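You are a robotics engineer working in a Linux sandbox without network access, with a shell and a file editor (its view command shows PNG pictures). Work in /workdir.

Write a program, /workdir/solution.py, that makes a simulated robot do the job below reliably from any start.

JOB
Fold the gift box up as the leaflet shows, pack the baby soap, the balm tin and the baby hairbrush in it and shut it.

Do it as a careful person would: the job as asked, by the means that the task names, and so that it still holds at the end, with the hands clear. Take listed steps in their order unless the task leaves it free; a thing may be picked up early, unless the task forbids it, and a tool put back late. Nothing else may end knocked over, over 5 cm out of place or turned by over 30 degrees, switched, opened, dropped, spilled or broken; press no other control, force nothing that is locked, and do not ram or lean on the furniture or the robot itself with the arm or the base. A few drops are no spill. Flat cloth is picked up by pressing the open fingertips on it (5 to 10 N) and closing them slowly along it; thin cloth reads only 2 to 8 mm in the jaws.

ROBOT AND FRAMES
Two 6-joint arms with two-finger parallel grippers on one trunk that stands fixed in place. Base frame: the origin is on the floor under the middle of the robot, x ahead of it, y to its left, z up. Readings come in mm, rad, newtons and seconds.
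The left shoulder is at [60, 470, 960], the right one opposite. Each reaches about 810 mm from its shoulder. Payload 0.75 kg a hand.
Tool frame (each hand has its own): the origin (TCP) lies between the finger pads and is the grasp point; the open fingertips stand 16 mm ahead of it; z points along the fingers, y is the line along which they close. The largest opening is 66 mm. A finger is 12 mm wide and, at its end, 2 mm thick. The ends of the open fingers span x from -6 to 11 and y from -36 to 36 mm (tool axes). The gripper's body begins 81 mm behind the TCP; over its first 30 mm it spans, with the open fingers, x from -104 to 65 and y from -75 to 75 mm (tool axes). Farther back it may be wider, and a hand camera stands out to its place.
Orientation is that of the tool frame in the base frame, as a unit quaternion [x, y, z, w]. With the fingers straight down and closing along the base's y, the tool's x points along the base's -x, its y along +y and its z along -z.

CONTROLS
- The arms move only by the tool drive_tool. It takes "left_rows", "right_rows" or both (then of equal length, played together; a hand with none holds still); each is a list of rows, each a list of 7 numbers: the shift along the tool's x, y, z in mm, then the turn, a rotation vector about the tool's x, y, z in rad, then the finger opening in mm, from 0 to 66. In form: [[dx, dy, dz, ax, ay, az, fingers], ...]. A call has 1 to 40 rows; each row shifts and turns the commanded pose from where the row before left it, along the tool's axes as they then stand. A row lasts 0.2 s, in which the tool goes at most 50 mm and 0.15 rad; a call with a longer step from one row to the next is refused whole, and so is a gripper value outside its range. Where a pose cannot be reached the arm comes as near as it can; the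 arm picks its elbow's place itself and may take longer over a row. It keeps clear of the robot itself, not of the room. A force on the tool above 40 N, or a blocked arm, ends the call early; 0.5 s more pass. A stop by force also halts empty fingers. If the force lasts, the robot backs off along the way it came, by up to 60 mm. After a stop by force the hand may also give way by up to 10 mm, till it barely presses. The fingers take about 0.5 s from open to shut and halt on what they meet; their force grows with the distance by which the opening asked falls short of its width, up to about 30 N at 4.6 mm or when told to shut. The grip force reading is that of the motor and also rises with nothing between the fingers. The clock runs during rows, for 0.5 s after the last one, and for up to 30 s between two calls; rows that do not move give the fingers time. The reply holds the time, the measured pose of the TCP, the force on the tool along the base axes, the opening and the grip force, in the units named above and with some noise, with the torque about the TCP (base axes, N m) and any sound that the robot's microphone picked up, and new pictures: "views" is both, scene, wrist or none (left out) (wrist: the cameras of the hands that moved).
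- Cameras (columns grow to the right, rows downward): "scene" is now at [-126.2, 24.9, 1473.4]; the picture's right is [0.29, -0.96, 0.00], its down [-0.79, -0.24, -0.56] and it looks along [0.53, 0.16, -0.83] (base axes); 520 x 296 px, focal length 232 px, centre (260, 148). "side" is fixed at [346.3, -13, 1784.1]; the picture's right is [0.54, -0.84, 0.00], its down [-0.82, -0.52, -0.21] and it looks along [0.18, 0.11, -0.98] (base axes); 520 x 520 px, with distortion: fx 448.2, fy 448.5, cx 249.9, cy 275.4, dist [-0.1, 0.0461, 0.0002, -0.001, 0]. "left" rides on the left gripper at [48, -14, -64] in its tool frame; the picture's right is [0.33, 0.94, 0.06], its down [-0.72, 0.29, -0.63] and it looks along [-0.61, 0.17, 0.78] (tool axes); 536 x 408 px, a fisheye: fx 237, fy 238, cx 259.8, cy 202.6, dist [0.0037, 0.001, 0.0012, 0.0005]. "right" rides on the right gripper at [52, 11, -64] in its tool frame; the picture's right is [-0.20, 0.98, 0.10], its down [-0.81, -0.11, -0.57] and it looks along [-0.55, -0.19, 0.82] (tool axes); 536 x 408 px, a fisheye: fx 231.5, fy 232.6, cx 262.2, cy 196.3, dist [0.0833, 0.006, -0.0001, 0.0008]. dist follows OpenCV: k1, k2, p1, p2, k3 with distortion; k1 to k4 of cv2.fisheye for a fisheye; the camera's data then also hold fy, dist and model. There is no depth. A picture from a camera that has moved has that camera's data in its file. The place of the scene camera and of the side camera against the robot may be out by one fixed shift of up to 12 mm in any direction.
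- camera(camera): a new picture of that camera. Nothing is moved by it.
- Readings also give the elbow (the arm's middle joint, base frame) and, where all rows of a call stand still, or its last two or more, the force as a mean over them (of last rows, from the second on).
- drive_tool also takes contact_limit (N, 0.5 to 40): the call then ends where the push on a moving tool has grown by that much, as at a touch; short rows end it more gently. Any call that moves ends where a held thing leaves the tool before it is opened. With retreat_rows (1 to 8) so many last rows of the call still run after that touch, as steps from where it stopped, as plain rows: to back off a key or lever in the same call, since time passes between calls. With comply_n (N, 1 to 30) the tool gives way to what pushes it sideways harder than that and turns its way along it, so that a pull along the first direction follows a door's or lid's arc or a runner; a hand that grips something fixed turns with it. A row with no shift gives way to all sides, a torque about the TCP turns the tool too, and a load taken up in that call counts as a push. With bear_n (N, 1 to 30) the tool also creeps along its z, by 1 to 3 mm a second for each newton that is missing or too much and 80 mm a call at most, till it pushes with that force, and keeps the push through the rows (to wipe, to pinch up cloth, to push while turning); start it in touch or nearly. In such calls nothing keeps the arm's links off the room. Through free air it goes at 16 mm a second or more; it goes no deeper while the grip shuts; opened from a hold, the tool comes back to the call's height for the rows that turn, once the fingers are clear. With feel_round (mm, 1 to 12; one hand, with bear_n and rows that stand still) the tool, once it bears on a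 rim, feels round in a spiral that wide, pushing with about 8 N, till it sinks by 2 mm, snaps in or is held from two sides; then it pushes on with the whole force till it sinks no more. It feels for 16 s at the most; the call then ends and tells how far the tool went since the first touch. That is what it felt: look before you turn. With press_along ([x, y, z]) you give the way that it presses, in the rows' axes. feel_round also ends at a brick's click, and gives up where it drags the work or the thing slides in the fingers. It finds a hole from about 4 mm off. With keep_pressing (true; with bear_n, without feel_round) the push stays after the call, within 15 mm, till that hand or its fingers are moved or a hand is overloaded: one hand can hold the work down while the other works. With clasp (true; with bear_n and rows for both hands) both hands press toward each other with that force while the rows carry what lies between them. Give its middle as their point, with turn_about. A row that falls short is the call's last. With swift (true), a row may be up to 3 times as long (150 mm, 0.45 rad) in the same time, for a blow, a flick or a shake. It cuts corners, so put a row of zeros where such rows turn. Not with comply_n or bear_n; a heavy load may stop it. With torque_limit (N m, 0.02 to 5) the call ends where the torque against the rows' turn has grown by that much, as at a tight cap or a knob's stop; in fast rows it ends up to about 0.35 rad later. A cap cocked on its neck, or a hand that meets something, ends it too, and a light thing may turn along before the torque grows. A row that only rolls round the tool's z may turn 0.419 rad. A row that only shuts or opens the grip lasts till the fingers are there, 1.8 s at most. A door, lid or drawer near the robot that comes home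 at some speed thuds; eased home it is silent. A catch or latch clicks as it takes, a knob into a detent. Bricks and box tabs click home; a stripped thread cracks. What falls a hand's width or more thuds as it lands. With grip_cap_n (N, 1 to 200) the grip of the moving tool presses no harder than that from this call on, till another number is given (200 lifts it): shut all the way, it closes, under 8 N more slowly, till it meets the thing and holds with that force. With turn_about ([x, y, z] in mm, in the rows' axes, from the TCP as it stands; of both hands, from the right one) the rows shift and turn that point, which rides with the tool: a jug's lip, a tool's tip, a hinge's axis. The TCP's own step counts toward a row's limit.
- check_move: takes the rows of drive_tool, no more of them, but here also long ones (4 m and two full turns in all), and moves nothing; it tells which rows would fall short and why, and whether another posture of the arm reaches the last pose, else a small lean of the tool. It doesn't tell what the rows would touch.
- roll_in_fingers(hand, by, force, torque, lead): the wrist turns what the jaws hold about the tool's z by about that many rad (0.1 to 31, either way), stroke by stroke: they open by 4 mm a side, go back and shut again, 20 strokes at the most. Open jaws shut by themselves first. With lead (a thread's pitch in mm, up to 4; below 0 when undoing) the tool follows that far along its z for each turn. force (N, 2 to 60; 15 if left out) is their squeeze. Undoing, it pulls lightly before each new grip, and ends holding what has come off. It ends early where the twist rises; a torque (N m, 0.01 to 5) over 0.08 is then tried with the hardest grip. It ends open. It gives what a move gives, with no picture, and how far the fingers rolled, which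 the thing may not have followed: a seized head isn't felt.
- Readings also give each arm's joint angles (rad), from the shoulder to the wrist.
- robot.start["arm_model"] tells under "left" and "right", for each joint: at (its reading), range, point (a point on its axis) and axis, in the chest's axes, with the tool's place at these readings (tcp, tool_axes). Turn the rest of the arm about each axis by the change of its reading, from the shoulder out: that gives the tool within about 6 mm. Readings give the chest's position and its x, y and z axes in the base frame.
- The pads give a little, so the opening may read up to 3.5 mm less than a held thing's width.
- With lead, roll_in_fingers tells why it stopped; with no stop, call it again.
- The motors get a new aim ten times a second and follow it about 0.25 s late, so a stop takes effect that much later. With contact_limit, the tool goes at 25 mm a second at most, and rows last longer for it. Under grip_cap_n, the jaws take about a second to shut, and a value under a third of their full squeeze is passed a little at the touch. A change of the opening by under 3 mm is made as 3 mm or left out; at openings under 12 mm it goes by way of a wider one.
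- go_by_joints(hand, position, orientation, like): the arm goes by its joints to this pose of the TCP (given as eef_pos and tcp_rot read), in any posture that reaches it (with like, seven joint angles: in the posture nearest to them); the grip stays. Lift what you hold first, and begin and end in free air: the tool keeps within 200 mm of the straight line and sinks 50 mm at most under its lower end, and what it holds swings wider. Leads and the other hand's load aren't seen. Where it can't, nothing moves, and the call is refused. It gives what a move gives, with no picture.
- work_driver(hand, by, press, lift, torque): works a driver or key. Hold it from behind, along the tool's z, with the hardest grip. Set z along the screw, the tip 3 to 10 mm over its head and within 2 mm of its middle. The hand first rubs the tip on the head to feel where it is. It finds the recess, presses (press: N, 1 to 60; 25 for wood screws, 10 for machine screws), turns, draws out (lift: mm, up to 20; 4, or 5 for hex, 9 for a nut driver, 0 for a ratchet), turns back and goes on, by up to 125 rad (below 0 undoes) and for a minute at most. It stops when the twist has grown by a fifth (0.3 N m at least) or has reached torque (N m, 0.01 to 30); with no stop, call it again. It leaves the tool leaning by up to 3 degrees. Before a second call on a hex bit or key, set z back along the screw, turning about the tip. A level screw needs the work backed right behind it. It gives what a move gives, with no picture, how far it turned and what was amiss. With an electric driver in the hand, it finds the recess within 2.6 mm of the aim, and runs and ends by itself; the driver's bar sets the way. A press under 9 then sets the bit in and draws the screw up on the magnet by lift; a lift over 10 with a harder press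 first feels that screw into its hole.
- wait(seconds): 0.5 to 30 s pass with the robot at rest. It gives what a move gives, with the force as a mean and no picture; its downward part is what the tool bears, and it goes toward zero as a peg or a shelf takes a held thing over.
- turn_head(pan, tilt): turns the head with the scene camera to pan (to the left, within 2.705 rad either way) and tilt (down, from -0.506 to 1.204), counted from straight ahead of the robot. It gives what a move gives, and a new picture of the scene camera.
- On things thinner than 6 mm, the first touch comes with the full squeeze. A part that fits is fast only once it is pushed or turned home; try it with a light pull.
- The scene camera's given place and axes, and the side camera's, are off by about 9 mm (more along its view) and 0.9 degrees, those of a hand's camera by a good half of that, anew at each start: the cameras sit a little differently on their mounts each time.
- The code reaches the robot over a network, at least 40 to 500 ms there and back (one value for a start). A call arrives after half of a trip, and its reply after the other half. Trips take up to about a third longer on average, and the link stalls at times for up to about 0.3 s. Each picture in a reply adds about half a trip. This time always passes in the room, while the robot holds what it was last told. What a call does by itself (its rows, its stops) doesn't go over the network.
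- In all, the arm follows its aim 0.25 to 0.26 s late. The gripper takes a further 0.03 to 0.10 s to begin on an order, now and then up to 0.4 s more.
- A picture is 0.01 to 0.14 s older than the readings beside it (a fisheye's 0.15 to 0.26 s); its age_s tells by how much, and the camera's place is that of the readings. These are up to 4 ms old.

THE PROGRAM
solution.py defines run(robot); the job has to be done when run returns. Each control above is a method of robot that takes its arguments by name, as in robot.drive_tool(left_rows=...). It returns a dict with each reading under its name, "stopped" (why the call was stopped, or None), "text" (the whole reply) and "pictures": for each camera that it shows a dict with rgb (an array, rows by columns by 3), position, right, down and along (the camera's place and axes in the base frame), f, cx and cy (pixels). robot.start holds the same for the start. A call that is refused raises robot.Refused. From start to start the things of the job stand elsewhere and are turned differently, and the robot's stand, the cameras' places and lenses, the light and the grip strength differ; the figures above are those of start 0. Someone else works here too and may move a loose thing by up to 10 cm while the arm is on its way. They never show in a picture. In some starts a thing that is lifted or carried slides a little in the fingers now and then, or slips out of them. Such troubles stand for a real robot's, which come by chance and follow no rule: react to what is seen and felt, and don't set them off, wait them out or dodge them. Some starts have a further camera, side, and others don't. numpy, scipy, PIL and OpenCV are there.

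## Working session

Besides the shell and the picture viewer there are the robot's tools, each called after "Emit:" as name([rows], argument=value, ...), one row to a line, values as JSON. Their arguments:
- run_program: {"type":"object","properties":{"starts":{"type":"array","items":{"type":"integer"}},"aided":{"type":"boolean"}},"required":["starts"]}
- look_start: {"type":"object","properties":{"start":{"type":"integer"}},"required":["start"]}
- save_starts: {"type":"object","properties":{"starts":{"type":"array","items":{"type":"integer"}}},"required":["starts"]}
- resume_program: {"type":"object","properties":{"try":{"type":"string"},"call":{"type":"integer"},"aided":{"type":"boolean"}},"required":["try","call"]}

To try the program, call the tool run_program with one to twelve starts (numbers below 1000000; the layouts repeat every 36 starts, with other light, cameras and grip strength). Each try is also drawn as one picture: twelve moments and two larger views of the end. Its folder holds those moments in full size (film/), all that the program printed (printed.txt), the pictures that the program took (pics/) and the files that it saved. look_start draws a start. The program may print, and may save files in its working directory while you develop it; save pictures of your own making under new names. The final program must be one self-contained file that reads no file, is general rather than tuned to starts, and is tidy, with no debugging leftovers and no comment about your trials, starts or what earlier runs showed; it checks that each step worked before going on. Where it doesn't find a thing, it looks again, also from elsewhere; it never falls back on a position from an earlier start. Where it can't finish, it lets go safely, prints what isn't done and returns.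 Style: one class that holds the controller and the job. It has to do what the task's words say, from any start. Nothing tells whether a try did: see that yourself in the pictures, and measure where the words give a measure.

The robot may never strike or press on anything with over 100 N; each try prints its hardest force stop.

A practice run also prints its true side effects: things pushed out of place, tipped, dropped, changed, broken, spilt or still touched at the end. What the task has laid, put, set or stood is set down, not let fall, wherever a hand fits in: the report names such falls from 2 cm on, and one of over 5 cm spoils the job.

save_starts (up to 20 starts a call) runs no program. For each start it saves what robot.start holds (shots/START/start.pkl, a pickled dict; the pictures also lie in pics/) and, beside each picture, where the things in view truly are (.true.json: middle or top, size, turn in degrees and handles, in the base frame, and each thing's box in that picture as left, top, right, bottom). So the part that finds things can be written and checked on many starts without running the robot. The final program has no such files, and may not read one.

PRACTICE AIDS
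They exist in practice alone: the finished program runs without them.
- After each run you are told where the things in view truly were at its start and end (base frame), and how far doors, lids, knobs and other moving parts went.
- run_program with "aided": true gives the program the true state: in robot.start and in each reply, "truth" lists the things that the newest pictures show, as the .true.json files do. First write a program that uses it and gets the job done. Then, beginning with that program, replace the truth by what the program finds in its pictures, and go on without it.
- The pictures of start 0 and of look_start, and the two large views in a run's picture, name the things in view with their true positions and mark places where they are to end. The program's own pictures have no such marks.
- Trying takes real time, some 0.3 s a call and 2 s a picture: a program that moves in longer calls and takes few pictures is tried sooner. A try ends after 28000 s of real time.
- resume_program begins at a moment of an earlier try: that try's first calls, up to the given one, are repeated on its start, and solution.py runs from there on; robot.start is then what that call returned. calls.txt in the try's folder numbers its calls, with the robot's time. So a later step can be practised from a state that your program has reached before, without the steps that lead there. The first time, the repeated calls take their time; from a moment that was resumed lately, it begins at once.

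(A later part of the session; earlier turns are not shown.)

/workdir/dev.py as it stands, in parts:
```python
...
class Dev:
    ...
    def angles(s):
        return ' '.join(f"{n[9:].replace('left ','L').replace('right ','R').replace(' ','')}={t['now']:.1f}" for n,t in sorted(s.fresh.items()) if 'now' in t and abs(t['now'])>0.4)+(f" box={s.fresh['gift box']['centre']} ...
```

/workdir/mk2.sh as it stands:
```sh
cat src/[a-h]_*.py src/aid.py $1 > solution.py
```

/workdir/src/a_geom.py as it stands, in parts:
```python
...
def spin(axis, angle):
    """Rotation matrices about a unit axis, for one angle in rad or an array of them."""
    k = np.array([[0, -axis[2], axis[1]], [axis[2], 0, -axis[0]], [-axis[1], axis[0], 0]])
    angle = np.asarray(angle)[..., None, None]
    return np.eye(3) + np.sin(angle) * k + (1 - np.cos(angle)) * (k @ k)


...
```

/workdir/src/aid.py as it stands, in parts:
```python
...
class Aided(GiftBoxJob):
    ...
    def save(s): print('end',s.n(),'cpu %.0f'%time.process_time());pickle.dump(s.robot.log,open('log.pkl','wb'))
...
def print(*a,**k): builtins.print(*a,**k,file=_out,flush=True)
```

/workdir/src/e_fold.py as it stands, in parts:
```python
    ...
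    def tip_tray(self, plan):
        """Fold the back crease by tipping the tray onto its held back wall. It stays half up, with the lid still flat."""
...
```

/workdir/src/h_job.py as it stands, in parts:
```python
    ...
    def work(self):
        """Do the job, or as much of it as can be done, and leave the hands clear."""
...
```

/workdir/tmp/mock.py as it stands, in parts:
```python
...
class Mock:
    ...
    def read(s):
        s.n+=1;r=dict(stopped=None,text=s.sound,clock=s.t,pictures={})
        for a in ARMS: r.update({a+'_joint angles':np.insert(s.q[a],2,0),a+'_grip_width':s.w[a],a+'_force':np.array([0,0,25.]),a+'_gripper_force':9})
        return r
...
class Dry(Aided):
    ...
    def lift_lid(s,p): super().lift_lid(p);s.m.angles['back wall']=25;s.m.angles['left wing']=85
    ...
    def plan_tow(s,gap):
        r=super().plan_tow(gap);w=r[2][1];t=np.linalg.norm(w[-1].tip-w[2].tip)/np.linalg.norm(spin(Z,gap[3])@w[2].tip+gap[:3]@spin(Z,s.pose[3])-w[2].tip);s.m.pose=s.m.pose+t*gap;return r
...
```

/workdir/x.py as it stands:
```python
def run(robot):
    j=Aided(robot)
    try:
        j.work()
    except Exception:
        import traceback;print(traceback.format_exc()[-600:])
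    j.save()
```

```bash
cd /workdir && cat src/f_slide.py src/h_job.py src/aid.py
```

```text
    # ---- Sliding the box over the table

    def plan_stroke(self, arm, spots, step):
        """The best (cost, ways) to press on one of these spots (cost, x, y) and take it through a step of the box's pose."""
        shift, options = step[:3] @ spin(Z, self.pose[3]), []
        for own, *spot in spots:
            force = np.interp(np.linalg.norm(spot - self.in_box(SHOULDER[arm])[:2]), (230, 450), (12, 19))   # stiff when drawn in
            for cost, (above, down), _ in self.holds(arm, [spot]):
                tips = [spin(Z, t * step[3]) @ down.tip + t * shift for t in np.linspace(0, 1, 4)]
                pushes = force * (0.5 * unit(np.gradient(tips, axis=0)) - Z)
                if self.borne(tips[-1]):
                    options.append((own + cost, [above, *[Way(tip, down.rot, 0.0, push) for tip, push in zip(tips, pushes)]], None))
        rated = self.rate(arm, options, self.standing())
        return (rated[0][0], rated[0][1][1]) if rated else (np.inf, None)

    def plan_slide(self, gap):
        """Strokes that take the box some of the way: of both hands, which can turn it too, or of one."""
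        flat = set(PANELS) - set(self.standing())
        ends = {"right": (("inner wall", -170), ("front wall", -116), ("floor", -30), ("floor", 40)),
                "left": (("lid", 280), ("lid", 220))}
        ahead, plans = unit(gap[:3]) @ spin(Z, self.pose[3]), []
        middle = [(abs(np.cross(ahead, [x, y - BALANCE, 0])[2]) / 8 + np.hypot(x, y - BALANCE) / 60
                   + max(0, -ahead @ [x, y - BALANCE, 0]) / 10, x, y)
                  for x, y in product((-65, -30, 0, 30, 65), (-55, -20, 15, 50, 68, 116, 170, 230)) if y < 90 or "lid" in flat]
        for share in (1, 0.7, 0.4):
            both = {arm: self.plan_stroke(arm, [(n + abs(x) / 50, x, y) for n, (name, y) in enumerate(ends[arm])
                                                for x in (-50, 0, 50) if name in flat], share * gap) for arm in ARMS}
            for own, strokes in [(0, both)] + [(1 + 60 * abs(gap[3]), {arm: self.plan_stroke(arm, middle, share * gap * [1, 1, 0, 0])})
                                               for arm in ARMS]:
                plans.append((own + 25 * (1 - share) + max(cost for cost, _ in strokes.values()), strokes))
        cost, strokes = min(plans, key=lambda plan: plan[0])
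        if np.isinf(cost):
            raise Setback("the box is out of reach")
        return {arm: ways for arm, (_, ways) in strokes.items()}

    def stroke(self, gap):
        strokes = self.plan_slide(gap)
        for arm, ways in strokes.items():
            higher = self.hold_down(arm, ways[:2], -ways[1].push[2])
            strokes[arm] = [shifted(way, higher) for way in ways[1:]]
        self.move({arm: ways[:1] for arm, ways in strokes.items()})
        self.move(strokes, pace=6)
        self.withdraw(*strokes)

    def plan_tow(self, gap, sink):
        """A hand that takes the tray by a wall through a step of its pose, and down by an angle."""
        shift, options = np.r_[gap[:3] @ spin(Z, self.pose[3]), gap[3]], []
        for share in (1,) if sink else (1, 0.7, 0.4):
            frames = [panel_frames(t * shift, {"floor": self.angles["floor"] - t * sink})["floor"] for t in np.linspace(0, share, 5)]
            for (x, y, heading, most), sway, roll in product(WALL_GRASPS, np.linspace(-1, 1, 7), (90, -90)):
                ways = [Way(at + axes @ [x, y, 33], axes @ pointing(heading, 0, sway * most, roll)) for axes, at in frames]
                ends = [[shifted(ways[k], by * frames[k][0][:, 2])._replace(grip=32.0) for by in (0, 45)] for k in (0, -1)]
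                cost = 25 * (1 - share) + abs(x) / 30 + 8 * (1 + ways[2].rot[2, 2])
                options.append((cost, ends[0][::-1] + ways + ends[1], None))
        return self.choose(options)

    def tow(self, plan, *_):
        """Take a finished wall between the fingers, and the box along."""
        _, arm, (_, (above, around, *ways, _, away), _) = plan
        self.park(OTHER[arm])
        self.reach(arm, above)
        self.settle(arm, within=2.5)
        self.move({arm: [around]}, pace=15)
        self.shut_on(arm, around, 12)
        self.move({arm: [way._replace(push=-2 * Z) for way in ways]}, pace=8)
        self.move({arm: [self.here(arm)._replace(grip=away.grip)] * 3 + [away]}, pace=15, grip_cap_n=200)

    def shove(self, gap):
        if self.rolled():
            self.tow(self.plan_tow(gap, 0))
        else:
            self.stroke(gap)

    def slide_box(self, goal):
        for within in range(12, 40, 4):
            self.clear_way(np.linspace(self.pose, goal, 6))
            self.park_both()
            self.attempt(self.shove, (goal - self.pose) * [1, 1, 0, 1])
            view = self.head_view()
            self.find_box(view)
            self.find_things(view)
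            if np.linalg.norm((goal - self.pose) * [1, 1, 0, 150]) < within:
                return
        raise Setback("the box does not slide as it should")

    def berths(self):
        """Poses in which the box lies safely on the table, clear of the leaflet, and how far from handy each is."""
        poses = np.array(list(product(range(340, 501, 15), range(-160, 161, 20), [self.pose[2]], np.radians(range(-30, 46, 15)))))
        turns = np.swapaxes(spin(Z, poses[:, 3]), 1, 2)
        footing = self.on_table(poses[:, None, :3] + np.array(list(product((-80, 80), (-60, 250), [0]))) @ turns).min(1)
        outline = poses[:, None, :3] + edge_points(edge_ends(np.zeros(4), self.angles))[::7] @ turns
        room = cKDTree(self.leaflet).query(outline, distance_upper_bound=60)[0].min(1)
        costs = np.hypot((poses[:, 0] - 408 - 100 * poses[:, 3]) / 20, (poses[:, 1] - 20) / 35) + 6 * abs(poses[:, 3])
        costs += np.maximum(10 - footing, 0) / 3 + np.maximum(50 - room, 0) / 15 + np.maximum(390 - poses[:, 0], 0) / 12
        able = (footing > -25) & (room > 12)
        return poses[able], costs[able]

    def cost_at(self, pose, step):
        """How hard a step would be with the box in a pose and nothing loose round it."""
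        here, things = self.pose, self.things
        self.pose, self.things = pose, {}
        try:
            return step.plan(*step.details)[0]
        except Setback:
            return np.inf
        finally:
            self.pose, self.things = here, things

    def bring_within_reach(self, step):
        """Slide the box where a step is much easier there than here."""
        poses, costs = self.berths()
        best, goal = self.cost_at(self.pose, step) - 14, None
        costs = costs + np.linalg.norm((poses - self.pose) * [1, 1, 0, 200], axis=1) / 40
        for k in np.argsort(costs)[:400]:
            if costs[k] + 4 >= best:
                break
            if (cost := costs[k] + self.cost_at(poses[k], step)) < best:
                best, goal = cost, poses[k]
        if goal is not None:
            self.slide_box(goal)
            self.look()

    # ---- The job

    def survey(self):
        """Find the box, the table and the leaflet, and calibrate from a safe height."""
        for arm in ARMS:
            self.view_of(arm, self.robot.start["pictures"][arm])
        self.drive({arm: [(q, 66.0, ZERO, np.zeros(6)) for q in self.route(arm, [PARKED])] for arm in ARMS})
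        self.robot.turn_head(pan=0.12, tilt=0.88)
        view = self.snap("scene")
        if self.find_box(view) < 0.25:
            raise Setback("the box is not to be seen")
        self.find_leaflet(view)
        self.calibrate(4, [280])
        self.find_leaflet(view)
        self.find_table(view)
        self.margin = 0.0

    def arrange(self):
        """Bring the box to where both hands reach it, with room round it."""
        self.find_things(self.head_view())
        poses, costs = self.berths()
        goal = poses[costs.argmin()]
        around = [goal + [x, y, 0, 0] for x, y in product((-25, 25), (-20, 20))]
        self.clear_way([*np.linspace(self.pose, goal, 6), *around])
        self.slide_box(goal)

    def let_go(self):
        """Free the hands from whatever they touch, and lift them."""
        for arm in ARMS:
            here = self.here(arm)
            self.move({arm: [here._replace(grip=min(66.0, self.opening(arm) + 16 * (self.opening(arm) > 1)))] * 3}, grip_cap_n=200)
        for arm in sorted(ARMS, key=lambda arm: -self.tip_in_box(arm)[2]):
            if self.tip_in_box(arm)[2] < 130:
                self.withdraw(arm)

    def attempt(self, action, *details):
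        """Whether an action goes through; after a setback the hands are freed."""
        for first in (True, False, False, False):
            try:
                action(*details) if first else self.let_go()
                return first
            except (Setback, self.robot.Refused) as setback:
                print("Setback:", str(setback).split("(the")[0])
        return False

    def bite_step(self, name, *moved):
        return Step(title := f"fold the {name}", self.plan_bite, self.bite, (name, self.tries[title]), (name, *moved))

    def rolled(self):
        return self.angles["front wall"] > 82

    def wall_step(self):
        """The next step for the side walls, their ears and the front wall."""
        angle, chain = self.angles, ("front wall", *EARS)
        presses = self.tries[title := "press the tabs home"]
        if self.rolled():
            home = presses >= (1 if self.clicks >= 2 else 3)
            return None if home else Step(title, self.plan_crest, self.press_crest, ((0, 47, -47)[presses],), chain)
        self.clicks = self.tries[title] = 0
        for side, ears in EARS.items():
            if angle[side] < 50:
                return self.bite_step(side)
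            tries = self.tries[title := f"set the {side} upright"]
            if angle[side] < (95, 88, 86, 82, 80, 0)[tries] and max(angle[ear] for ear in ears) < 25:
                return Step(title, self.plan_side, self.fold_side, (side, 157 + 2 * min(tries, 2)), (side, *ears))
        for side, ear in ((side, ear) for side in EARS for ear in EARS[side]):
            tries = self.tries[title := f"fold the {ear}"]
            if angle[ear] < (86 if tries < 3 and angle["front wall"] < 30 else 72):
                return Step(title, self.plan_ear, self.fold_ear, (ear, 169 + 2 * tries), (side, *EARS[side]))
        if self.front_edge()[1] < 8:
            return self.bite_step("inner wall")
        if angle["front wall"] < 30:
            return Step("raise the front wall", self.plan_rise, self.raise_front, (), chain)
        for side in EARS:
            if angle[side] < 87 and self.tries[f"true the {side}"] < 3:
                return Step(f"true the {side}", self.plan_true, self.true_side, (side,), (side,))
        return Step(title := "roll the inner wall in", self.plan_roll, self.roll_front, (self.tries[title],), chain)

    def lid_step(self):
        """The next step for the lid and what goes under it."""
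        angle = self.angles
        if angle["back wall"] + angle["lid"] > 175:
            return None
        for name, enough in (("right wing", 92), ("left wing", 92), ("flap", 42)):
            if angle[name] < enough and not self.tries["set the tray down"]:
                if angle["floor"] < 10:
                    return Step("fold the back wall", self.plan_tip, self.tip_tray, (), ("floor",))
                return self.bite_step(name, "floor")
        if angle["floor"] >= 10:
            return Step("set the tray down", self.plan_tow, self.tow, (np.zeros(4), angle["floor"]), ("floor",))
        for name in PACKING_ORDER:
            if name not in self.packed:
                return Step(f"pack the {name}", self.plan_pack, self.pack, (name,), ())
        for name in ("left wing", "right wing"):
            if angle[name] < 91 and self.tries[title := f"bend the {name} in"] <= self.tries["shut the lid"]:
                return Step(title, self.plan_wing, self.bend_wing, (name,), (name,))
        return Step("shut the lid", self.plan_shut, self.shut_lid, (), ("back wall", "flap"))

    def do(self, step):
        self.bring_within_reach(step)
        self.clear_way([self.pose], 20)
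        step.act(step.plan(*step.details), *step.details)

    def fold_and_pack(self):
        """Do what the box still needs, measuring it after every step."""
        while step := self.wall_step() or self.lid_step():
            if self.tries[step.title] >= {self.bite: 14, self.pack: 9}.get(step.act, 5):
                raise Setback(f"could not {step.title}")
            self.tries[step.title] += 1
            self.attempt(self.do, step)
            self.insist(self.look, *step.moved)

    def insist(self, action, *details):
        if not any(self.attempt(action, *details) for _ in range(3)):
            raise Setback(f"could not {action.__name__}")

    def work(self):
        """Do the job, or as much of it as can be done, and leave the hands clear."""
        try:
            self.insist(self.survey)
            self.insist(self.arrange)
            self.insist(self.calibrate, 8, [150, 220])
            self.fold_and_pack()
            print("The box is folded, packed and shut.")
        except Setback as setback:
            left = ["fold the walls"] * bool(self.wall_step()) + [f"pack the {name}" for name in SIZES if name not in self.packed]
            print(f"Giving up: {setback}. Not done: {', '.join(left + ['shut the lid'])}.")
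        for arm in ARMS:
            self.attempt(self.park, arm)

import pickle, time, copy, builtins, glob
np.set_printoptions(precision=2, suppress=True, linewidth=200)
class Logged:
    def __init__(s, robot): s.robot=robot; s.start=robot.start; s.Refused=robot.Refused; s.log=[dict(tag='start',r=robot.start)]; s.base=0
    def __getattr__(s, name):
        def call(**k):
            r=getattr(s.robot,name)(**k); s.log.append(dict(tag=name,r=r))
            if name=='drive_tool':
                if r['stopped']: print('   !',s.base+len(s.log)-1,r['stopped'][11:].replace('the force on the tool passed its limit at ','').split(';')[0].split('(the')[0])
                for l in r['text'].split('\n'):
                    if 'reach' in l or 'heard' in l: print('   !',s.base+len(s.log)-1,l[:160])
            return r
        return call
def tname(n): return n[9:].replace('lid wing','wing').replace('lid flap','flap')
def short(n): return ''.join(w[0] for w in n.split()) if ' ' in n else n
I=lambda a,f='%.0f':','.join(f%x for x in a)
NAMES=dict(soap='baby soap',tin='balm tin',brush='baby hairbrush')
class Aided(GiftBoxJob):
    verbose=False;cheat=False
    def __init__(s, robot, resume=None):
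        super().__init__(Logged(robot));s.T={}
        if resume:
            L=pickle.load(open(glob.glob(f'/workdir/runs/{resume[0]}*')[0]+'/log.pkl','rb'))
            s.restore([e for e in L if e.get('call')==resume[1]][-1]);s.robot.base=resume[1]
            for e in L: s.lens.update({n:{k:v for k,v in p.items() if k!='rgb'} for n,p in e['r'].get('pictures',{}).items()})
    def restore(s,e):
        s.__dict__.update(copy.deepcopy(e['state']));s.cost=[0];s.things={k:Thing(*t) for k,t in s.things.items()}
    def n(s): return s.robot.base+len(s.robot.log)-1
    def state(s): return {**copy.deepcopy({k:v for k,v in s.__dict__.items() if k not in('robot','things','blind','verbose','cheat','loud','last_step')}),'blind':dict(s.blind),'things':{k:tuple(t) for k,t in s.things.items()}}
    def mark(s, tag): s.robot.log[-1].update(mark=tag,call=s.n(),state=s.state())
    def snap(s,name):
        v=super().snap(name)
        if name=='scene': s.T={}
        s.T.update({t['name']:t for t in s.robot.log[-1]['r'].get('truth') or []});return v
    def move(s,ways,*a,**k):
        super().move(ways,*a,**k)
        if s.verbose:
            T={}
            for c in [*ways,'scene']: T.update({t['name']:t for t in s.robot.camera(camera=c).get('truth') or []})
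            R=spin(Z,s.pose[3])
            print('  ',s.n(),*[f"{a[0]}:({I(s.tip_in_box(a))}) m({I(s.miss(a))}) F({I(np.array(s.reading[a+'_force'])@R)}) w{s.opening(a):.0f}" for a in ways],*[f"{short(tname(n))}={t['now']:.0f}" for n,t in sorted(T.items()) if 'now' in t and abs(t['now']-s.angles[tname(n)])>3])
    def calibrate(s,*a):
        super().calibrate(*a);b=s.T.get('gift box',{'centre':s.pose[:3]})
        print(s.n(),'cal',I(s.pose*[1,1,1,57.3]),'err',I(s.pose[:3]-b['centre']),*[I(np.degrees(s.offsets[a]),'%.1f')+' '+I(s.shift[a]) for a in ARMS],'cpu %.0f'%time.process_time());s.mark('cal')
    def look(s,*a): s.was=s.pose.copy();return super().look(*a)
    def measure(s,views,poses,moved):
        s.robot.log[-1].update(before=s.state(),moved=moved,views=[(v.name,v.picture,v.joints) for v in views]);p=s.was;A=dict(s.angles)
        super().measure(views,poses,moved);T={tname(n):t['now'] for n,t in s.T.items() if 'now' in t}
        if s.angles['floor']>5 and 'back wall' in T: T['floor']=T.pop('back wall')
        print(s.n(),'look',*(['d('+I((s.pose-p)*[1,1,1,57.3])+')'] if abs((s.pose-p)*[1,1,1,150]).max()>3 else []),*[f"{short(n)}={a:.0f}"+(f"/{T[n]:.0f}" if abs(T.get(n,a)-a)>1.5 else '') for n,a in s.angles.items() if abs(T.get(n,a)-a)>3 or abs(a-A[n])>3 or n in moved[:1]])
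        if s.cheat: s.angles.update(T)
        s.mark('look')
    def spot(s,view,name,*a):
        s.robot.log[-1].setdefault('spots',[]).append((s.state(),(view.name,view.picture,view.joints),name,a));ok=super().spot(view,name,*a);t=s.things.get(name);T=s.T.get(NAMES[name]);b=s.T.get('gift box')
        print(s.n(),'see',name,t and I([*t.centre[:2],t.heading]),'%.2f'%s.last,t and T and b and 'err '+I([*(s.in_box(t.centre)-(np.array(T['centre'])-b['centre'])@spin(Z,s.pose[3]))[:2],(t.heading-T['yaw']+180)%360-180][:2+(name!='tin')]) or '');return ok
    def adopt(s,name,found,*a):
        s.last=max([0]+[f[0] for f in found]);b=s.things.get(name);super().adopt(name,found,*a)
        if b and np.linalg.norm(s.things[name].centre-b.centre)>25: print(s.n(),'head sees',name,'moved to',I(s.things[name].centre[:2]),'%.2f'%s.last)
    def carry(s,name,places):
        super().carry(name,places);t=s.things[name];print(s.n(),'laid',name,I([*t.centre[:2],t.heading]));s.mark('laid')
    def plan_slide(s,gap):
        r=super().plan_slide(gap);print(s.n(),'slide from',I(s.pose*[1,1,1,57.3]),'gap',I(gap*[1,1,1,57.3]),*[a[0]+'('+I(w[1].tip[:2])+')%.0f'%np.linalg.norm(w[-1].tip-w[1].tip) for a,w in r.items()]);s.mark('slide');return r
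    def plan_tow(s,gap,sink):
        r=super().plan_tow(gap,sink);sink or print(s.n(),'tow from',I(s.pose*[1,1,1,57.3]),'gap',I(gap*[1,1,1,57.3]),'%.0f'%r[0],r[1]);return r
    def do(s,step):
        p=step.plan
        def plan(*a):
            r=p(*a);s.cost=r[:2];return r
        if s.last_step and s.tries[s.last_step[0]]>s.last_step[1]: raise SystemError('halt')
        s.verbose=any(w in step.title for w in s.loud)
        try: super().do(step._replace(plan=plan))
        finally: s.verbose=False;print(s.n(),step.title.replace('fold the ',''),'%.0f'%s.cost[0],*s.cost[1:],end=': ')
    cost=[0];loud=();last_step=None
    def save(s): print('end',s.n(),'cpu %.0f'%time.process_time());pickle.dump(s.robot.log,open('log.pkl','wb'))
_out=open('out.txt','w')
def print(*a,**k): builtins.print(*a,**k,file=_out,flush=True)
```

```bash
cd /workdir && cat src/g_pack.py; cat tmp/mock.py tmp/m2.py tmp/m1.py
```

```text
    # ---- Carrying the loose things

    def adopt(self, name, found, least, believed):
        """Know a thing by the best of these sightings, if it is good enough. One at the believed place needs less."""
        scores = [score + 0.1 * (believed is not None and np.linalg.norm(thing.centre - believed.centre) < 20)
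                  for score, thing in found]
        if max(scores, default=0) > least:
            self.things[name] = found[np.argmax(scores)][1]

    def find_things(self, view):
        """Follow the things on the table in a view of the head, and search for those whose place is not known."""
        for name, thing in list(self.things.items()):
            if name not in self.packed:
                found = self.sightings(view, name, thing.centre, (220, 220), 4, headings(name, 15))
                self.adopt(name, [f for f in found if np.linalg.norm(f[1].centre - thing.centre) < 130], 0.46, thing)
        for name in SIZES:
            if name not in self.things:
                self.search(name)

    def spot(self, view, name, place, least):
        """Whether a hand's view shows a thing at or near a place. The thing is then known as seen there."""
        believed, found = self.things.pop(name, None), []
        for _, rough in self.sightings(view, name, place, (150, 150), 3, headings(name, 10))[:2]:
            found += self.sightings(view, name, rough.centre, (90, 90), 1.5, rough.heading + np.arange(-6, 7, 2))[:1]
        self.adopt(name, found, least, believed)
        return name in self.things

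    def close_look(self, name, place, aside, least):
        centre = self.in_box(place)
        if not self.spot(self.hand_view(centre + aside + 190 * Z, centre + 50 * RING), name, place, least):
            raise Setback(f"no {name} is seen at {place[:2].round()}")

    def search(self, name, *places):
        """Look closely for a thing: at these places, where the head sees something like it, in the box, and all over."""
        middle = np.array([480, 0, self.pose[2]])
        likely = [thing.centre for _, thing in self.sightings(self.head_view(), name, middle, (300, 620), 4, headings(name, 15))]
        places = (*places, *likely[:3], self.pose[:3], *middle + list(product((-150, 80), (-120, 120, -360, 360), [0])))
        for (aside, least), place in product(((ZERO, 0.56), (50 * Y - 70 * X, 0.47)), places):
            if self.attempt(self.close_look, name, place, aside, least):
                return
        raise Setback(f"the {name} is not to be found")

    def grasps(self, name):
        """For each hand and each tilt of it, the best (cost, way) to take a thing."""
        thing, options = self.things[name], []
        centre, heading = self.in_box(thing.centre), thing.heading - np.degrees(self.pose[3])
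        along, sways = turn(Z, heading) @ X, (0, 10, 18, 25, 31, 37) if name == "brush" else (0, 8, 14)
        for about, lean, sway in product(range(0, 360, 30 if name == "tin" else 180), range(-45, 46, 9), {*sways, *np.negative(sways)}):
            rot = pointing(heading + about, lean, sway)
            height = overhang(rot) + GRIP_WIDTH[name] / 2 * abs(rot[2, 1]) + 2.5 * (name != "brush")
            tip = np.r_[centre[:2], GRIP_HEIGHT[name]] + rot[:, 2] * (height - GRIP_HEIGHT[name]) / rot[2, 2]
            if name == "brush":                               # by the handle, clear of the head's flare
                tip -= (5 + 10 * max(0, -rot[:, 2] @ along)) * along
            grasp = Way(tip, rot, min(66.0, GRIP_WIDTH[name] + 24))
            options.append(((lean / 25) ** 2 + (sway / 10) ** 2, [drawn_back(grasp), shifted(grasp, 40 * Z), grasp], (lean, sway)))
        del self.things[name]
        best = {arm: {tilt: (cost, ways[-1]) for cost, (_, ways, tilt), _ in self.rate(arm, options, self.standing())[::-1]}
                for arm in ARMS}
        self.things[name] = thing
        return best

    def plan_carry(self, name, places, arms=ARMS):
        """The best (cost, arm, grasp, release, thing as laid) that take a thing to one of these places (cost, thing)."""
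        grasps, thing, plans = self.grasps(name), self.things.pop(name), []
        for arm in arms:
            near = sorted((place for place in places if np.linalg.norm(place[1].centre - SHOULDER[arm]) < 720), key=lambda p: p[0])
            options = []
            for (cost, grasp), (own, laid) in product(grasps[arm].values(), near[:60] + near[60::19]):
                rot = turn(Z, laid.heading - thing.heading)
                tip = rot @ (grasp.tip - self.in_box(thing.centre)) + self.in_box(laid.centre)
                release = Way(tip, rot @ grasp.rot, GRIP_WIDTH[name] + 12)
                options.append((cost + own, [shifted(release, 70 * Z), release], (grasp, release, laid)))
            plans += [(cost, arm, *option[2]) for cost, option, _ in self.rate(arm, options, self.standing())[:1]]
        self.things[name] = thing
        if not plans:
            raise Setback(f"the {name} is out of reach")
        return min(plans, key=lambda plan: plan[0])

    def hover(self, name, places):
        """Bring an open hand over a thing and follow it until it is seen to lie as planned."""
        for _ in range(4):
            _, arm, grasp, _, _ = self.plan_carry(name, places)
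            self.park(OTHER[arm])
            self.reach(arm, drawn_back(grasp))
            before = self.things[name].centre
            if not self.spot(self.snap(arm), name, before, 0.52):
                self.search(name, before)
            if np.linalg.norm(self.things[name].centre - before) < 15:
                self.park(OTHER[arm])
                return self.plan_carry(name, places, [arm])
        raise Setback(f"the {name} does not lie still")

    def shut_on(self, arm, way, force):
        """Shut the jaws gently, until they stand."""
        for _ in range(8):
            before = self.opening(arm)
            self.move({arm: [way._replace(grip=0.0)] * 4}, grip_cap_n=force)
            if before - self.opening(arm) < 2:
                break
        return self.opening(arm)

    def set_down(self, arm, way, lift, width):
        held = way._replace(grip=0.0)
        self.reach(arm, shifted(held, lift))
        self.settle(arm, within=2.5)
        for ways in ([shifted(held, 12 * Z)], [held._replace(push=-1.5 * Z)]):
            if self.opening(arm) < width / 2:
                raise Setback("the thing has slipped out of the fingers")
            self.move({arm: ways}, pace=12)
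        self.carrying = None
        self.move({arm: [way._replace(grip=min(66.0, width + 14))] * 3}, grip_cap_n=200)
        self.withdraw(arm, by=80)

    def carry(self, name, places):
        _, arm, grasp, release, laid = self.hover(name, places)
        lift, raised = (72 if self.standing() else 40) * Z, abs(grasp.rot[2, 1]) * (grasp.grip - GRIP_WIDTH[name]) / 2 * Z
        self.reach(arm, shifted(grasp, 55 * Z))
        self.move({arm: [shifted(grasp, raised + 28 * Z)]})
        self.settle(arm, within=2)
        self.move({arm: [shifted(grasp, raised)]}, pace=10)
        width = self.shut_on(arm, grasp._replace(push=-1.5 * Z), 9)
        del self.things[name]
        self.packed.discard(name)
        if not -13 < width - GRIP_WIDTH[name] < 8:
            raise Setback(f"the {name} is not in the hand")
        self.carrying = arm
        try:
            self.move({arm: [shifted(grasp, by)._replace(grip=0.0) for by in (15 * Z, lift)]}, pace=15)
            self.set_down(arm, release, lift, width)
        except Setback:
            if self.carrying and self.shut_on(arm, self.here(arm), 9) > width / 2:
                self.withdraw(arm, by=40)
                self.set_down(arm, grasp, lift, width)
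            raise
        finally:
            self.carrying = None
        self.things[name] = laid

    def places(self, name, centres, turns):
        """A thing as it would lie at these centres and headings, its outlines, and its room from the other things."""
        laid = [Thing(centre + SIZES[name][2] / 2 * Z, heading, np.array(SIZES[name])) for centre, heading in product(centres, turns)]
        outlines = np.array([outline_of(thing)[::2] for thing in laid])
        gaps = [distance_to(thing, outlines) for other, thing in self.things.items() if other != name]
        return laid, outlines, np.min([cKDTree(self.leaflet).query(outlines)[0], *gaps], axis=(0, 2))

    def room_from(self, poses, points):
        return np.min([card_distance(points, panel_frames(pose, self.angles | {"floor": 0})) for pose in poses], axis=(0, -1))

    def places_aside(self, name, poses):
        """Free places on the table; the better the clearer of these poses of the box and the nearer the right hand."""
        centres = level_grid(np.array([470, -250, self.pose[2] - 1]), (220, 280), 20).reshape(-1, 3)
        laid, outlines, room = self.places(name, centres[self.on_table(centres) > 35], range(0, 360, 45))
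        edge, in_way = self.on_table(outlines).min(1), self.room_from(poses, outlines)
        costs = crowding(edge) + crowding(room - 5) + crowding(self.room_from([self.pose], outlines) - 5)
        costs += np.interp(in_way, (20, 28, 70), (40, 6, 0)) + np.linalg.norm(outlines.mean(1)[:, :2] - [400, -360], axis=1) / 40
        return [place for place in zip(costs, laid) if np.isfinite(place[0])]

    def clear_way(self, poses, room=14):
        """Put aside what would lie close to the box in these poses."""
        for _ in range(8):
            in_way = [name for name, thing in self.things.items()
                      if name not in self.contents() and self.room_from(poses, outline_of(thing)) < room]
            if not in_way:
                return
            name = min(in_way, key=lambda name: self.things[name].centre[1])
            self.attempt(self.carry, name, self.places_aside(name, poses))
            self.find_things(self.head_view())
        raise Setback("there is no room for the box")

    def inset(self, outlines):
        """How far outlines lie within the part of the floor that the wings and the flap leave free, along x and y."""
        return (FREE_FLOOR[1] - abs(self.in_box(outlines)[..., :2] - FREE_FLOOR[0])).min(-2)

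    def places_inside(self, name):
        """Free places in the box; the better the farther in a corner, while there is more to pack."""
        centres = self.pose[:3] + level_grid(np.r_[FREE_FLOOR[0], CARD / 2], (56, 56), 4).reshape(-1, 3) @ spin(Z, self.pose[3]).T
        laid, outlines, room = self.places(name, centres, np.degrees(self.pose[3]) + np.arange(0, 360, 30 if name == "tin" else 90))
        inset, more = self.inset(outlines), len(SIZES) - len(self.packed | {name})
        costs = np.where(inset.min(1) < 0, np.inf, crowding(2 * room - 5) + more * inset.sum(1) / 4)
        return [place for place in zip(costs, laid) if np.isfinite(place[0])]

    def plan_pack(self, _):
        corner = [(cost, [Way(np.full(3, 45.0), rot)], None) for rot, cost in zip(ANY_TURNS, ANY_COSTS)]
        return self.choose(corner, self.standing(), ["right"])

    def pack(self, _, name):
        """Take a thing into the box, or nearer to the right hand where no hand reaches both."""
        if name not in self.things:
            self.search(name)
        self.carry(name, self.places_inside(name) + [(cost + 60, laid) for cost, laid in self.places_aside(name, [self.pose])])

    def lying_inside(self, slack):
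        return {name for name, thing in self.things.items() if self.inset(outline_of(thing)).min() > -slack}

    def contents(self):
        return self.packed | self.lying_inside(40) if self.rolled() else self.packed

    def check_contents(self):
        """See whether the things that should be in the open box lie well there."""
        inside = [name for name in SIZES if name in self.contents()]
        if inside and self.angles["back wall"] + self.angles["lid"] < 70:
            view = self.hand_view(200 * Z, 70 * RING)
            self.things = {name: thing for name, thing in self.things.items() if name not in inside}
            for name in 2 * inside:                           # each stands out better once the others are known
                if name not in self.things:
                    self.spot(view, name, self.pose[:3], 0.56)
            for name in inside:
                if name not in self.things:
                    self.search(name, self.pose[:3])
            self.packed = self.lying_inside(13)
__name__='x';exec(open('/workdir/tmp/t1.py').read())
import sys
class Mock:
    class Refused(Exception): pass
    sound=''
    def __init__(s,st):
        _,j,sc,T,_=[x for x in scenes() if x[0]==st][0];j.find_table(sc);j.find_leaflet(sc)
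        s.table,s.leaflet,s.pose,s.angles=j.table,j.leaflet,j.pose.copy(),dict(j.angles)
        s.things={n:Thing(np.array(T[NAMES[n]]['centre']),T[NAMES[n]]['yaw'],np.array(SIZES[n])) for n in SIZES if NAMES[n] in T}
        d=pickle.load(open('/workdir/shots/0/start.pkl','rb'));s.q={a:np.delete(d[a+'_joint angles'],2) for a in ARMS};s.w={a:66. for a in ARMS};s.held={};s.n=0;s.t=0
        s.cam={n:dict(d['pictures'][n]) for n in (*ARMS,'scene')};s.br={};s.head=(.3,.98)
        for a in ARMS:
            p,R=forward(a,s.q[a])[:2];s.br[a]=((s.cam[a]['position']-p)@R,R.T@camera_axes(s.cam[a]))
        s.cmd={a:forward(a,s.q[a]+lag_terms(a,s.q[a],np.zeros(6))@LAG)[:2] for a in ARMS};s.start=s.read();s.start["pictures"]=s.cam
    def read(s):
        s.n+=1;r=dict(stopped=None,text=s.sound,clock=s.t,pictures={})
        for a in ARMS: r.update({a+'_joint angles':np.insert(s.q[a],2,0),a+'_grip_width':s.w[a],a+'_force':np.array([0,0,25.]),a+'_gripper_force':9})
        return r
    def wait(s,seconds): s.t+=seconds;return s.read()
    def turn_head(s,pan,tilt): s.head=pan,tilt;return s.read()
    def drive_tool(s,**k):
        for a in ARMS:
            for row in k.get(a+'_rows',[]):
                p,R=s.cmd[a];s.cmd[a]=p+R@row[:3],R@Rotation.from_rotvec(row[3:6]).as_matrix()
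            if a+'_rows' in k:
                q=inverse(a,*s.cmd[a]);s.q[a]=q-lag_terms(a,q,np.zeros(6))@LAG;s.w[a]=row[6];p,R=forward(a,s.q[a])[:2];p=p+R@TIP
                if a in s.held:
                    n,c,h=s.held[a];s.things[n]=s.things[n]._replace(centre=p+R@c,heading=bearing(R@h))
                    if row[6]>GRIP_WIDTH[n]: del s.held[a]
                for n,t in s.things.items():
                    if row[6]<1 and np.linalg.norm(t.centre-p)<22: s.held[a]=n,(t.centre-p)@R,turn(Z,t.heading)[:,0]@R;s.w[a]=GRIP_WIDTH[n]-3
        s.t+=.7+.2*max(len(k.get(a+'_rows',[])) for a in ARMS);return s.read()
    def camera(s,camera):
        c=dict(s.cam[camera])
        if camera in ARMS:
            p,R=forward(camera,s.q[camera])[:2];pl,ax=p+R@s.br[camera][0],R@s.br[camera][1]
        else: pl,ax=np.array([-115,11,1480.]),spin(Z,s.head[0])@spin(Y,s.head[1])@np.c_[-Y,-Z,X]
        c.update(position=pl,right=ax[:,0],down=ax[:,1],along=ax[:,2]);im=np.zeros_like(c['rgb']);im[:]=(160,155,150)
        im[draw_card(c,pl,ax,edge_ends(s.pose,s.angles))[0]>0]=(20,75,70)
        def poly(P,col): cv2.fillConvexPoly(im,cv2.convexHull(np.int32(16*to_pixels(c,(P-pl)@ax))),[float(x) for x in col],shift=4)
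        a=np.linspace(0,6.28,40)
        for n,t in s.things.items():
            for pw,x,y,z,l,w,li,pk,ye,_ in LOOKS[n][2:]:
                P=np.c_[x+l*np.sign(np.cos(a))*abs(np.cos(a))**(2/pw),y+w*np.sign(np.sin(a))*abs(np.sin(a))**(2/pw),0*a+z-t.size[2]/2]@turn(Z,t.heading).T+t.centre
                if ((P-pl)@ax)[:,2].min()>0: poly(P,np.array([175,170,165])*np.exp(li+np.array([pk/2+ye/3,-pk/2+ye/3,-2*ye/3]))-15)
        if camera in ARMS:
            for sd in (1,-1): poly(np.array([(x+sl*b,sd*(s.w[camera]/2+y+fl*b),16-b) for (x,sl),(y,fl),b in product(((-1.3,-.349),(8.4,.209)),((0,.08),(1.56,.416)),(0,50))])@R.T+p,(15,15,15))
        c['rgb']=im;s.n+=1
        T=[dict(name='gift box',centre=s.pose[:3].copy(),yaw=np.degrees(s.pose[3]))]+[dict(name='gift box '+n,now=a) for n,a in s.angles.items() if n!='floor']+[dict(name=NAMES[n],centre=t.centre,yaw=t.heading) for n,t in s.things.items()]
        return dict(stopped=None,text='',pictures={camera:c},truth=T)
class Dry(Aided):
    cheat=False
    def __init__(s,m): super().__init__(m);Dry.m=m
    def mark(s,tag): pass
    def state(s): return None
    def snap(s,n):
        v=super().snap(n);s.robot.log[-1]=dict(r={});return v
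    def find_table(s,v): s.table=s.m.table
    def find_leaflet(s,v): s.leaflet=s.m.leaflet
    def plan_slide(s,gap):
        r=super().plan_slide(gap);w=list(r.values());a,b=[np.array([s.in_room(x[k]).tip for x in w]) for k in(1,-1)]
        d=np.radians(bearing(b[1]-b[0])-bearing(a[1]-a[0])) if len(w)>1 else 0
        s.m.pose=np.r_[b.mean(0)+spin(Z,d)@(s.m.pose[:3]-a.mean(0)),s.m.pose[3]+d];return r
    def bite(s,p,n,t):
        super().bite(p,n,t);A=s.m.angles;A[n]=min(A[n]+32,dict(s=88,w=96,f=50)[n.split()[-1][0]])
    def fold_side(s,p,n,o): super().fold_side(p,n,o);s.m.angles.update({n:92,**dict.fromkeys(EARS[n],-40)})
    def fold_ear(s,p,n,o): super().fold_ear(p,n,o);s.m.angles[n]=90;s.m.angles[PANELS[n].parent]=81
    def true_side(s,p,n): super().true_side(p,n);s.m.angles[n]=91
    def raise_front(s,p): super().raise_front(p);s.m.angles['front wall']=50
    def roll_front(s,*p): super().roll_front(*p);s.m.angles.update({'front wall':90,'wall top':78,'inner wall':101})
    def press_crest(s,*a): s.m.sound='heard: click, click';super().press_crest(*a);s.m.sound='';s.m.angles.update({'front wall':89,'wall top':90,'inner wall':89})
    def lift_lid(s,p): super().lift_lid(p);s.m.angles['back wall']=25;s.m.angles['left wing']=85
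    def bend_wing(s,p,n): super().bend_wing(p,n);s.m.angles[n]=94
    def plan_tow(s,gap):
        r=super().plan_tow(gap);w=r[2][1];t=np.linalg.norm(w[-1].tip-w[2].tip)/np.linalg.norm(spin(Z,gap[3])@w[2].tip+gap[:3]@spin(Z,s.pose[3])-w[2].tip);s.m.pose=s.m.pose+t*gap;return r
    def shut_lid(s,p): super().shut_lid(p);s.m.angles.update({'back wall':88,'lid':93,'flap':86,'left wing':90,'right wing':90})
    def check_free(s,a): pass
exec(open('/workdir/tmp/mock.py').read())
class Fast(Dry):
    def sync(s): s.pose=s.m.pose.copy();s.angles={k:np.float64(v) for k,v in s.m.angles.items()}
    def snap(s,n): return None
    def find_box(s,*a): s.sync();return 1
    def calibrate(s,*a): s.sync()
    def measure(s,*a): s.sync()
    def find_things(s,v): s.things.update({n:t for n,t in s.m.things.items() if n not in s.packed})
    def spot(s,v,n,*p): s.things[n]=s.m.things[n];return True
    def do(s,step):
        p=step.plan
        def plan(*a):
            r=p(*a);s.cost=r[:2];return r
        try: GiftBoxJob.do(s,step._replace(plan=plan))
        finally:
            if s.cost[0]>14: print(short(step.title),'%.0f'%s.cost[0],end='; ')
    def carry(s,n,places):
        c=s.plan_carry(n,places)[0];GiftBoxJob.carry(s,n,places);t=s.things[n]
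        if s.inset(outline_of(t)).min()>-9: print(n[0]+'@'+I([*s.in_box(t.centre)[:2],(t.heading-np.degrees(s.pose[3]))%180,c]))
        elif c>14: print(n,'%.0f'%c,I(t.centre[:2]),end='; ')
    def plan_slide(s,gap):
        global print
        p=print;print=lambda*a:0;r=super().plan_slide(gap);print=p;print('>',I(s.m.pose[[0,1,3]]*[1,1,57.3]),end='; ');return r
_p=print
def print(*a,end='; '):
    if 'heard' not in str(a): _p(*a,end=end,flush=True)
for st in map(int,sys.argv[1:]):
    _p('\n',st,end=': ')
    try: m=Mock(st);j=Fast(m);j.work()
    except Exception as e:
        import traceback;_p(traceback.format_exc()[-300:])
exec(open('/workdir/tmp/mock.py').read())
for st in map(int,sys.argv[1:]):
    m=Mock(st);j=Dry(m);j.work();print(m.n,m.t,time.process_time())
```

```bash
cd /workdir && export OMP_NUM_THREADS=1 && python - <<'E'
s=open('tmp/mock.py').read()
s=s.replace("""    def lift_lid(s,p): super().lift_lid(p);s.m.angles['back wall']=25;s.m.angles['left wing']=85
""","""    def tip_tray(s,p): super().tip_tray(p);s.m.angles['floor']=35;s.m.angles['back wall']=0
""")
a=s.index("    def plan_tow(s,gap):");b=s.index("    def shut_lid")
s=s[:a]+"""    def plan_tow(s,gap,sink):
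        r=super().plan_tow(gap,sink);w=r[2][1]
        if not sink:
            t=np.linalg.norm(w[-3].tip-w[2].tip)/np.linalg.norm(spin(Z,gap[3])@w[2].tip+gap[:3]@spin(Z,s.pose[3])-w[2].tip);s.m.pose=s.m.pose+t*gap
        return r
    def tow(s,p,*a):
        super().tow(p,*a)
        if a: s.m.angles.update({'floor':0,'back wall':33})
"""+s[b:]
open('tmp/mock.py','w').write(s)
E
sh mk2.sh x.py; (timeout 560 python tmp/m2.py 0 > tmp/o1.txt 2>&1 &) ; timeout 560 python tmp/m2.py 6 > tmp/o2.txt 2>&1; sleep 5; cat tmp/o1.txt tmp/o2.txt
```

```text
 0: > 490,-20,0; > 475,-60,-15; > 475,-20,0; ftrbe 33; 
 6: brush 18 390,-470; > 445,-80,0; ftrbe 15; b@4,56,0,5; s@-28,-32,0,3; t@40,-4,30,15; The box is folded, packed and shut.; 
```

```bash
cd /workdir && export OMP_NUM_THREADS=1; (timeout 560 python tmp/m1.py 6 > tmp/o2.txt 2>&1 ) ; cat tmp/o1.txt; echo; tail -32 tmp/o2.txt
```

```text
 0: > 490,-20,0; > 475,-60,-15; > 475,-20,0; ftrbe 33; b@-4,56,0,8; s@36,-20,90,7; t@-40,-32,150,4; The box is folded, packed and shut.; 
   ! 520 heard: click, click
   ! 521 heard: click, click
   ! 522 heard: click, click
522 press the tabs home 0 right: 531 look fw=90
546 back wall 2 right: 556 look floor=35/0 lbe=86/90 rbe=86/90
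563 right wing 1 left: 572 look floor=35/0 lbe=85/90 rbe=85/90 rw=31
582 right wing 1 left: 591 look floor=35/0 lbe=84/90 rbe=84/90 rw=64
602 right wing 1 left: 611 look floor=35/0 lbe=82/90 rbe=82/90 rw=96
617 left wing 0 left: 626 look floor=35/0 lbe=81/90 rbe=82/90 lw=32
636 left wing 0 left: 645 look floor=35/0 lbe=81/90 rbe=82/90 lw=64
656 left wing 0 left: 665 look floor=35/0 lbe=80/90 rbe=81/90 lw=97
671 flap 0 left: 680 look floor=35/0 lbe=80/90 rbe=79/90 flap=32
690 flap 0 left: 699 look floor=35/0 lbe=80/90 rbe=78/90 flap=50
706 set the tray down 1 right: 715 look floor=0 lbe=79/90 rbe=78/90
718 see brush 391,-468,-2 0.77 err 2,1,-1
729 laid brush 448,-22,-0
729 pack the brush 0 right: 738 look lbe=79/90 rbe=80/90
741 see brush 449,-20,0 0.66 err 3,3,-1
744 see soap 312,-393,0 0.83 err 3,1,-0
755 laid soap 415,-110,180
755 pack the soap 0 right: 764 look lbe=79/90 rbe=80/90
767 see soap 413,-113,180 0.86 err -2,-2,0
767 see brush 449,-20,0 0.66 err 3,3,-1
770 see tin 411,-389,-6 0.82 err 2,2
781 laid tin 483,-87,210
781 pack the tin 0 right: 790 look lbe=79/90 rbe=80/90
793 see soap 415,-113,180 0.85 err -1,-2,0
793 see tin 485,-86,-6 0.87 err 4,1
793 see brush 449,-20,2 0.63 err 3,3,1
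817 shut the lid 4 left: 827 look lbe=84/90 rbe=84/90 bw=88 lw=97/90 rw=96/90 flap=50/86
The box is folded, packed and shut.
829 1819.8000000000022 229.398954147
```

```bash
cd /workdir && cat > x.py <<'E'
def run(robot):
    j=Aided(robot);j.loud=['back wall','tray']
    try:
        j.work()
    except Exception:
        import traceback;print(traceback.format_exc()[-600:])
    j.save()
E
sh mk2.sh x.py
```

```text
(no output)
```

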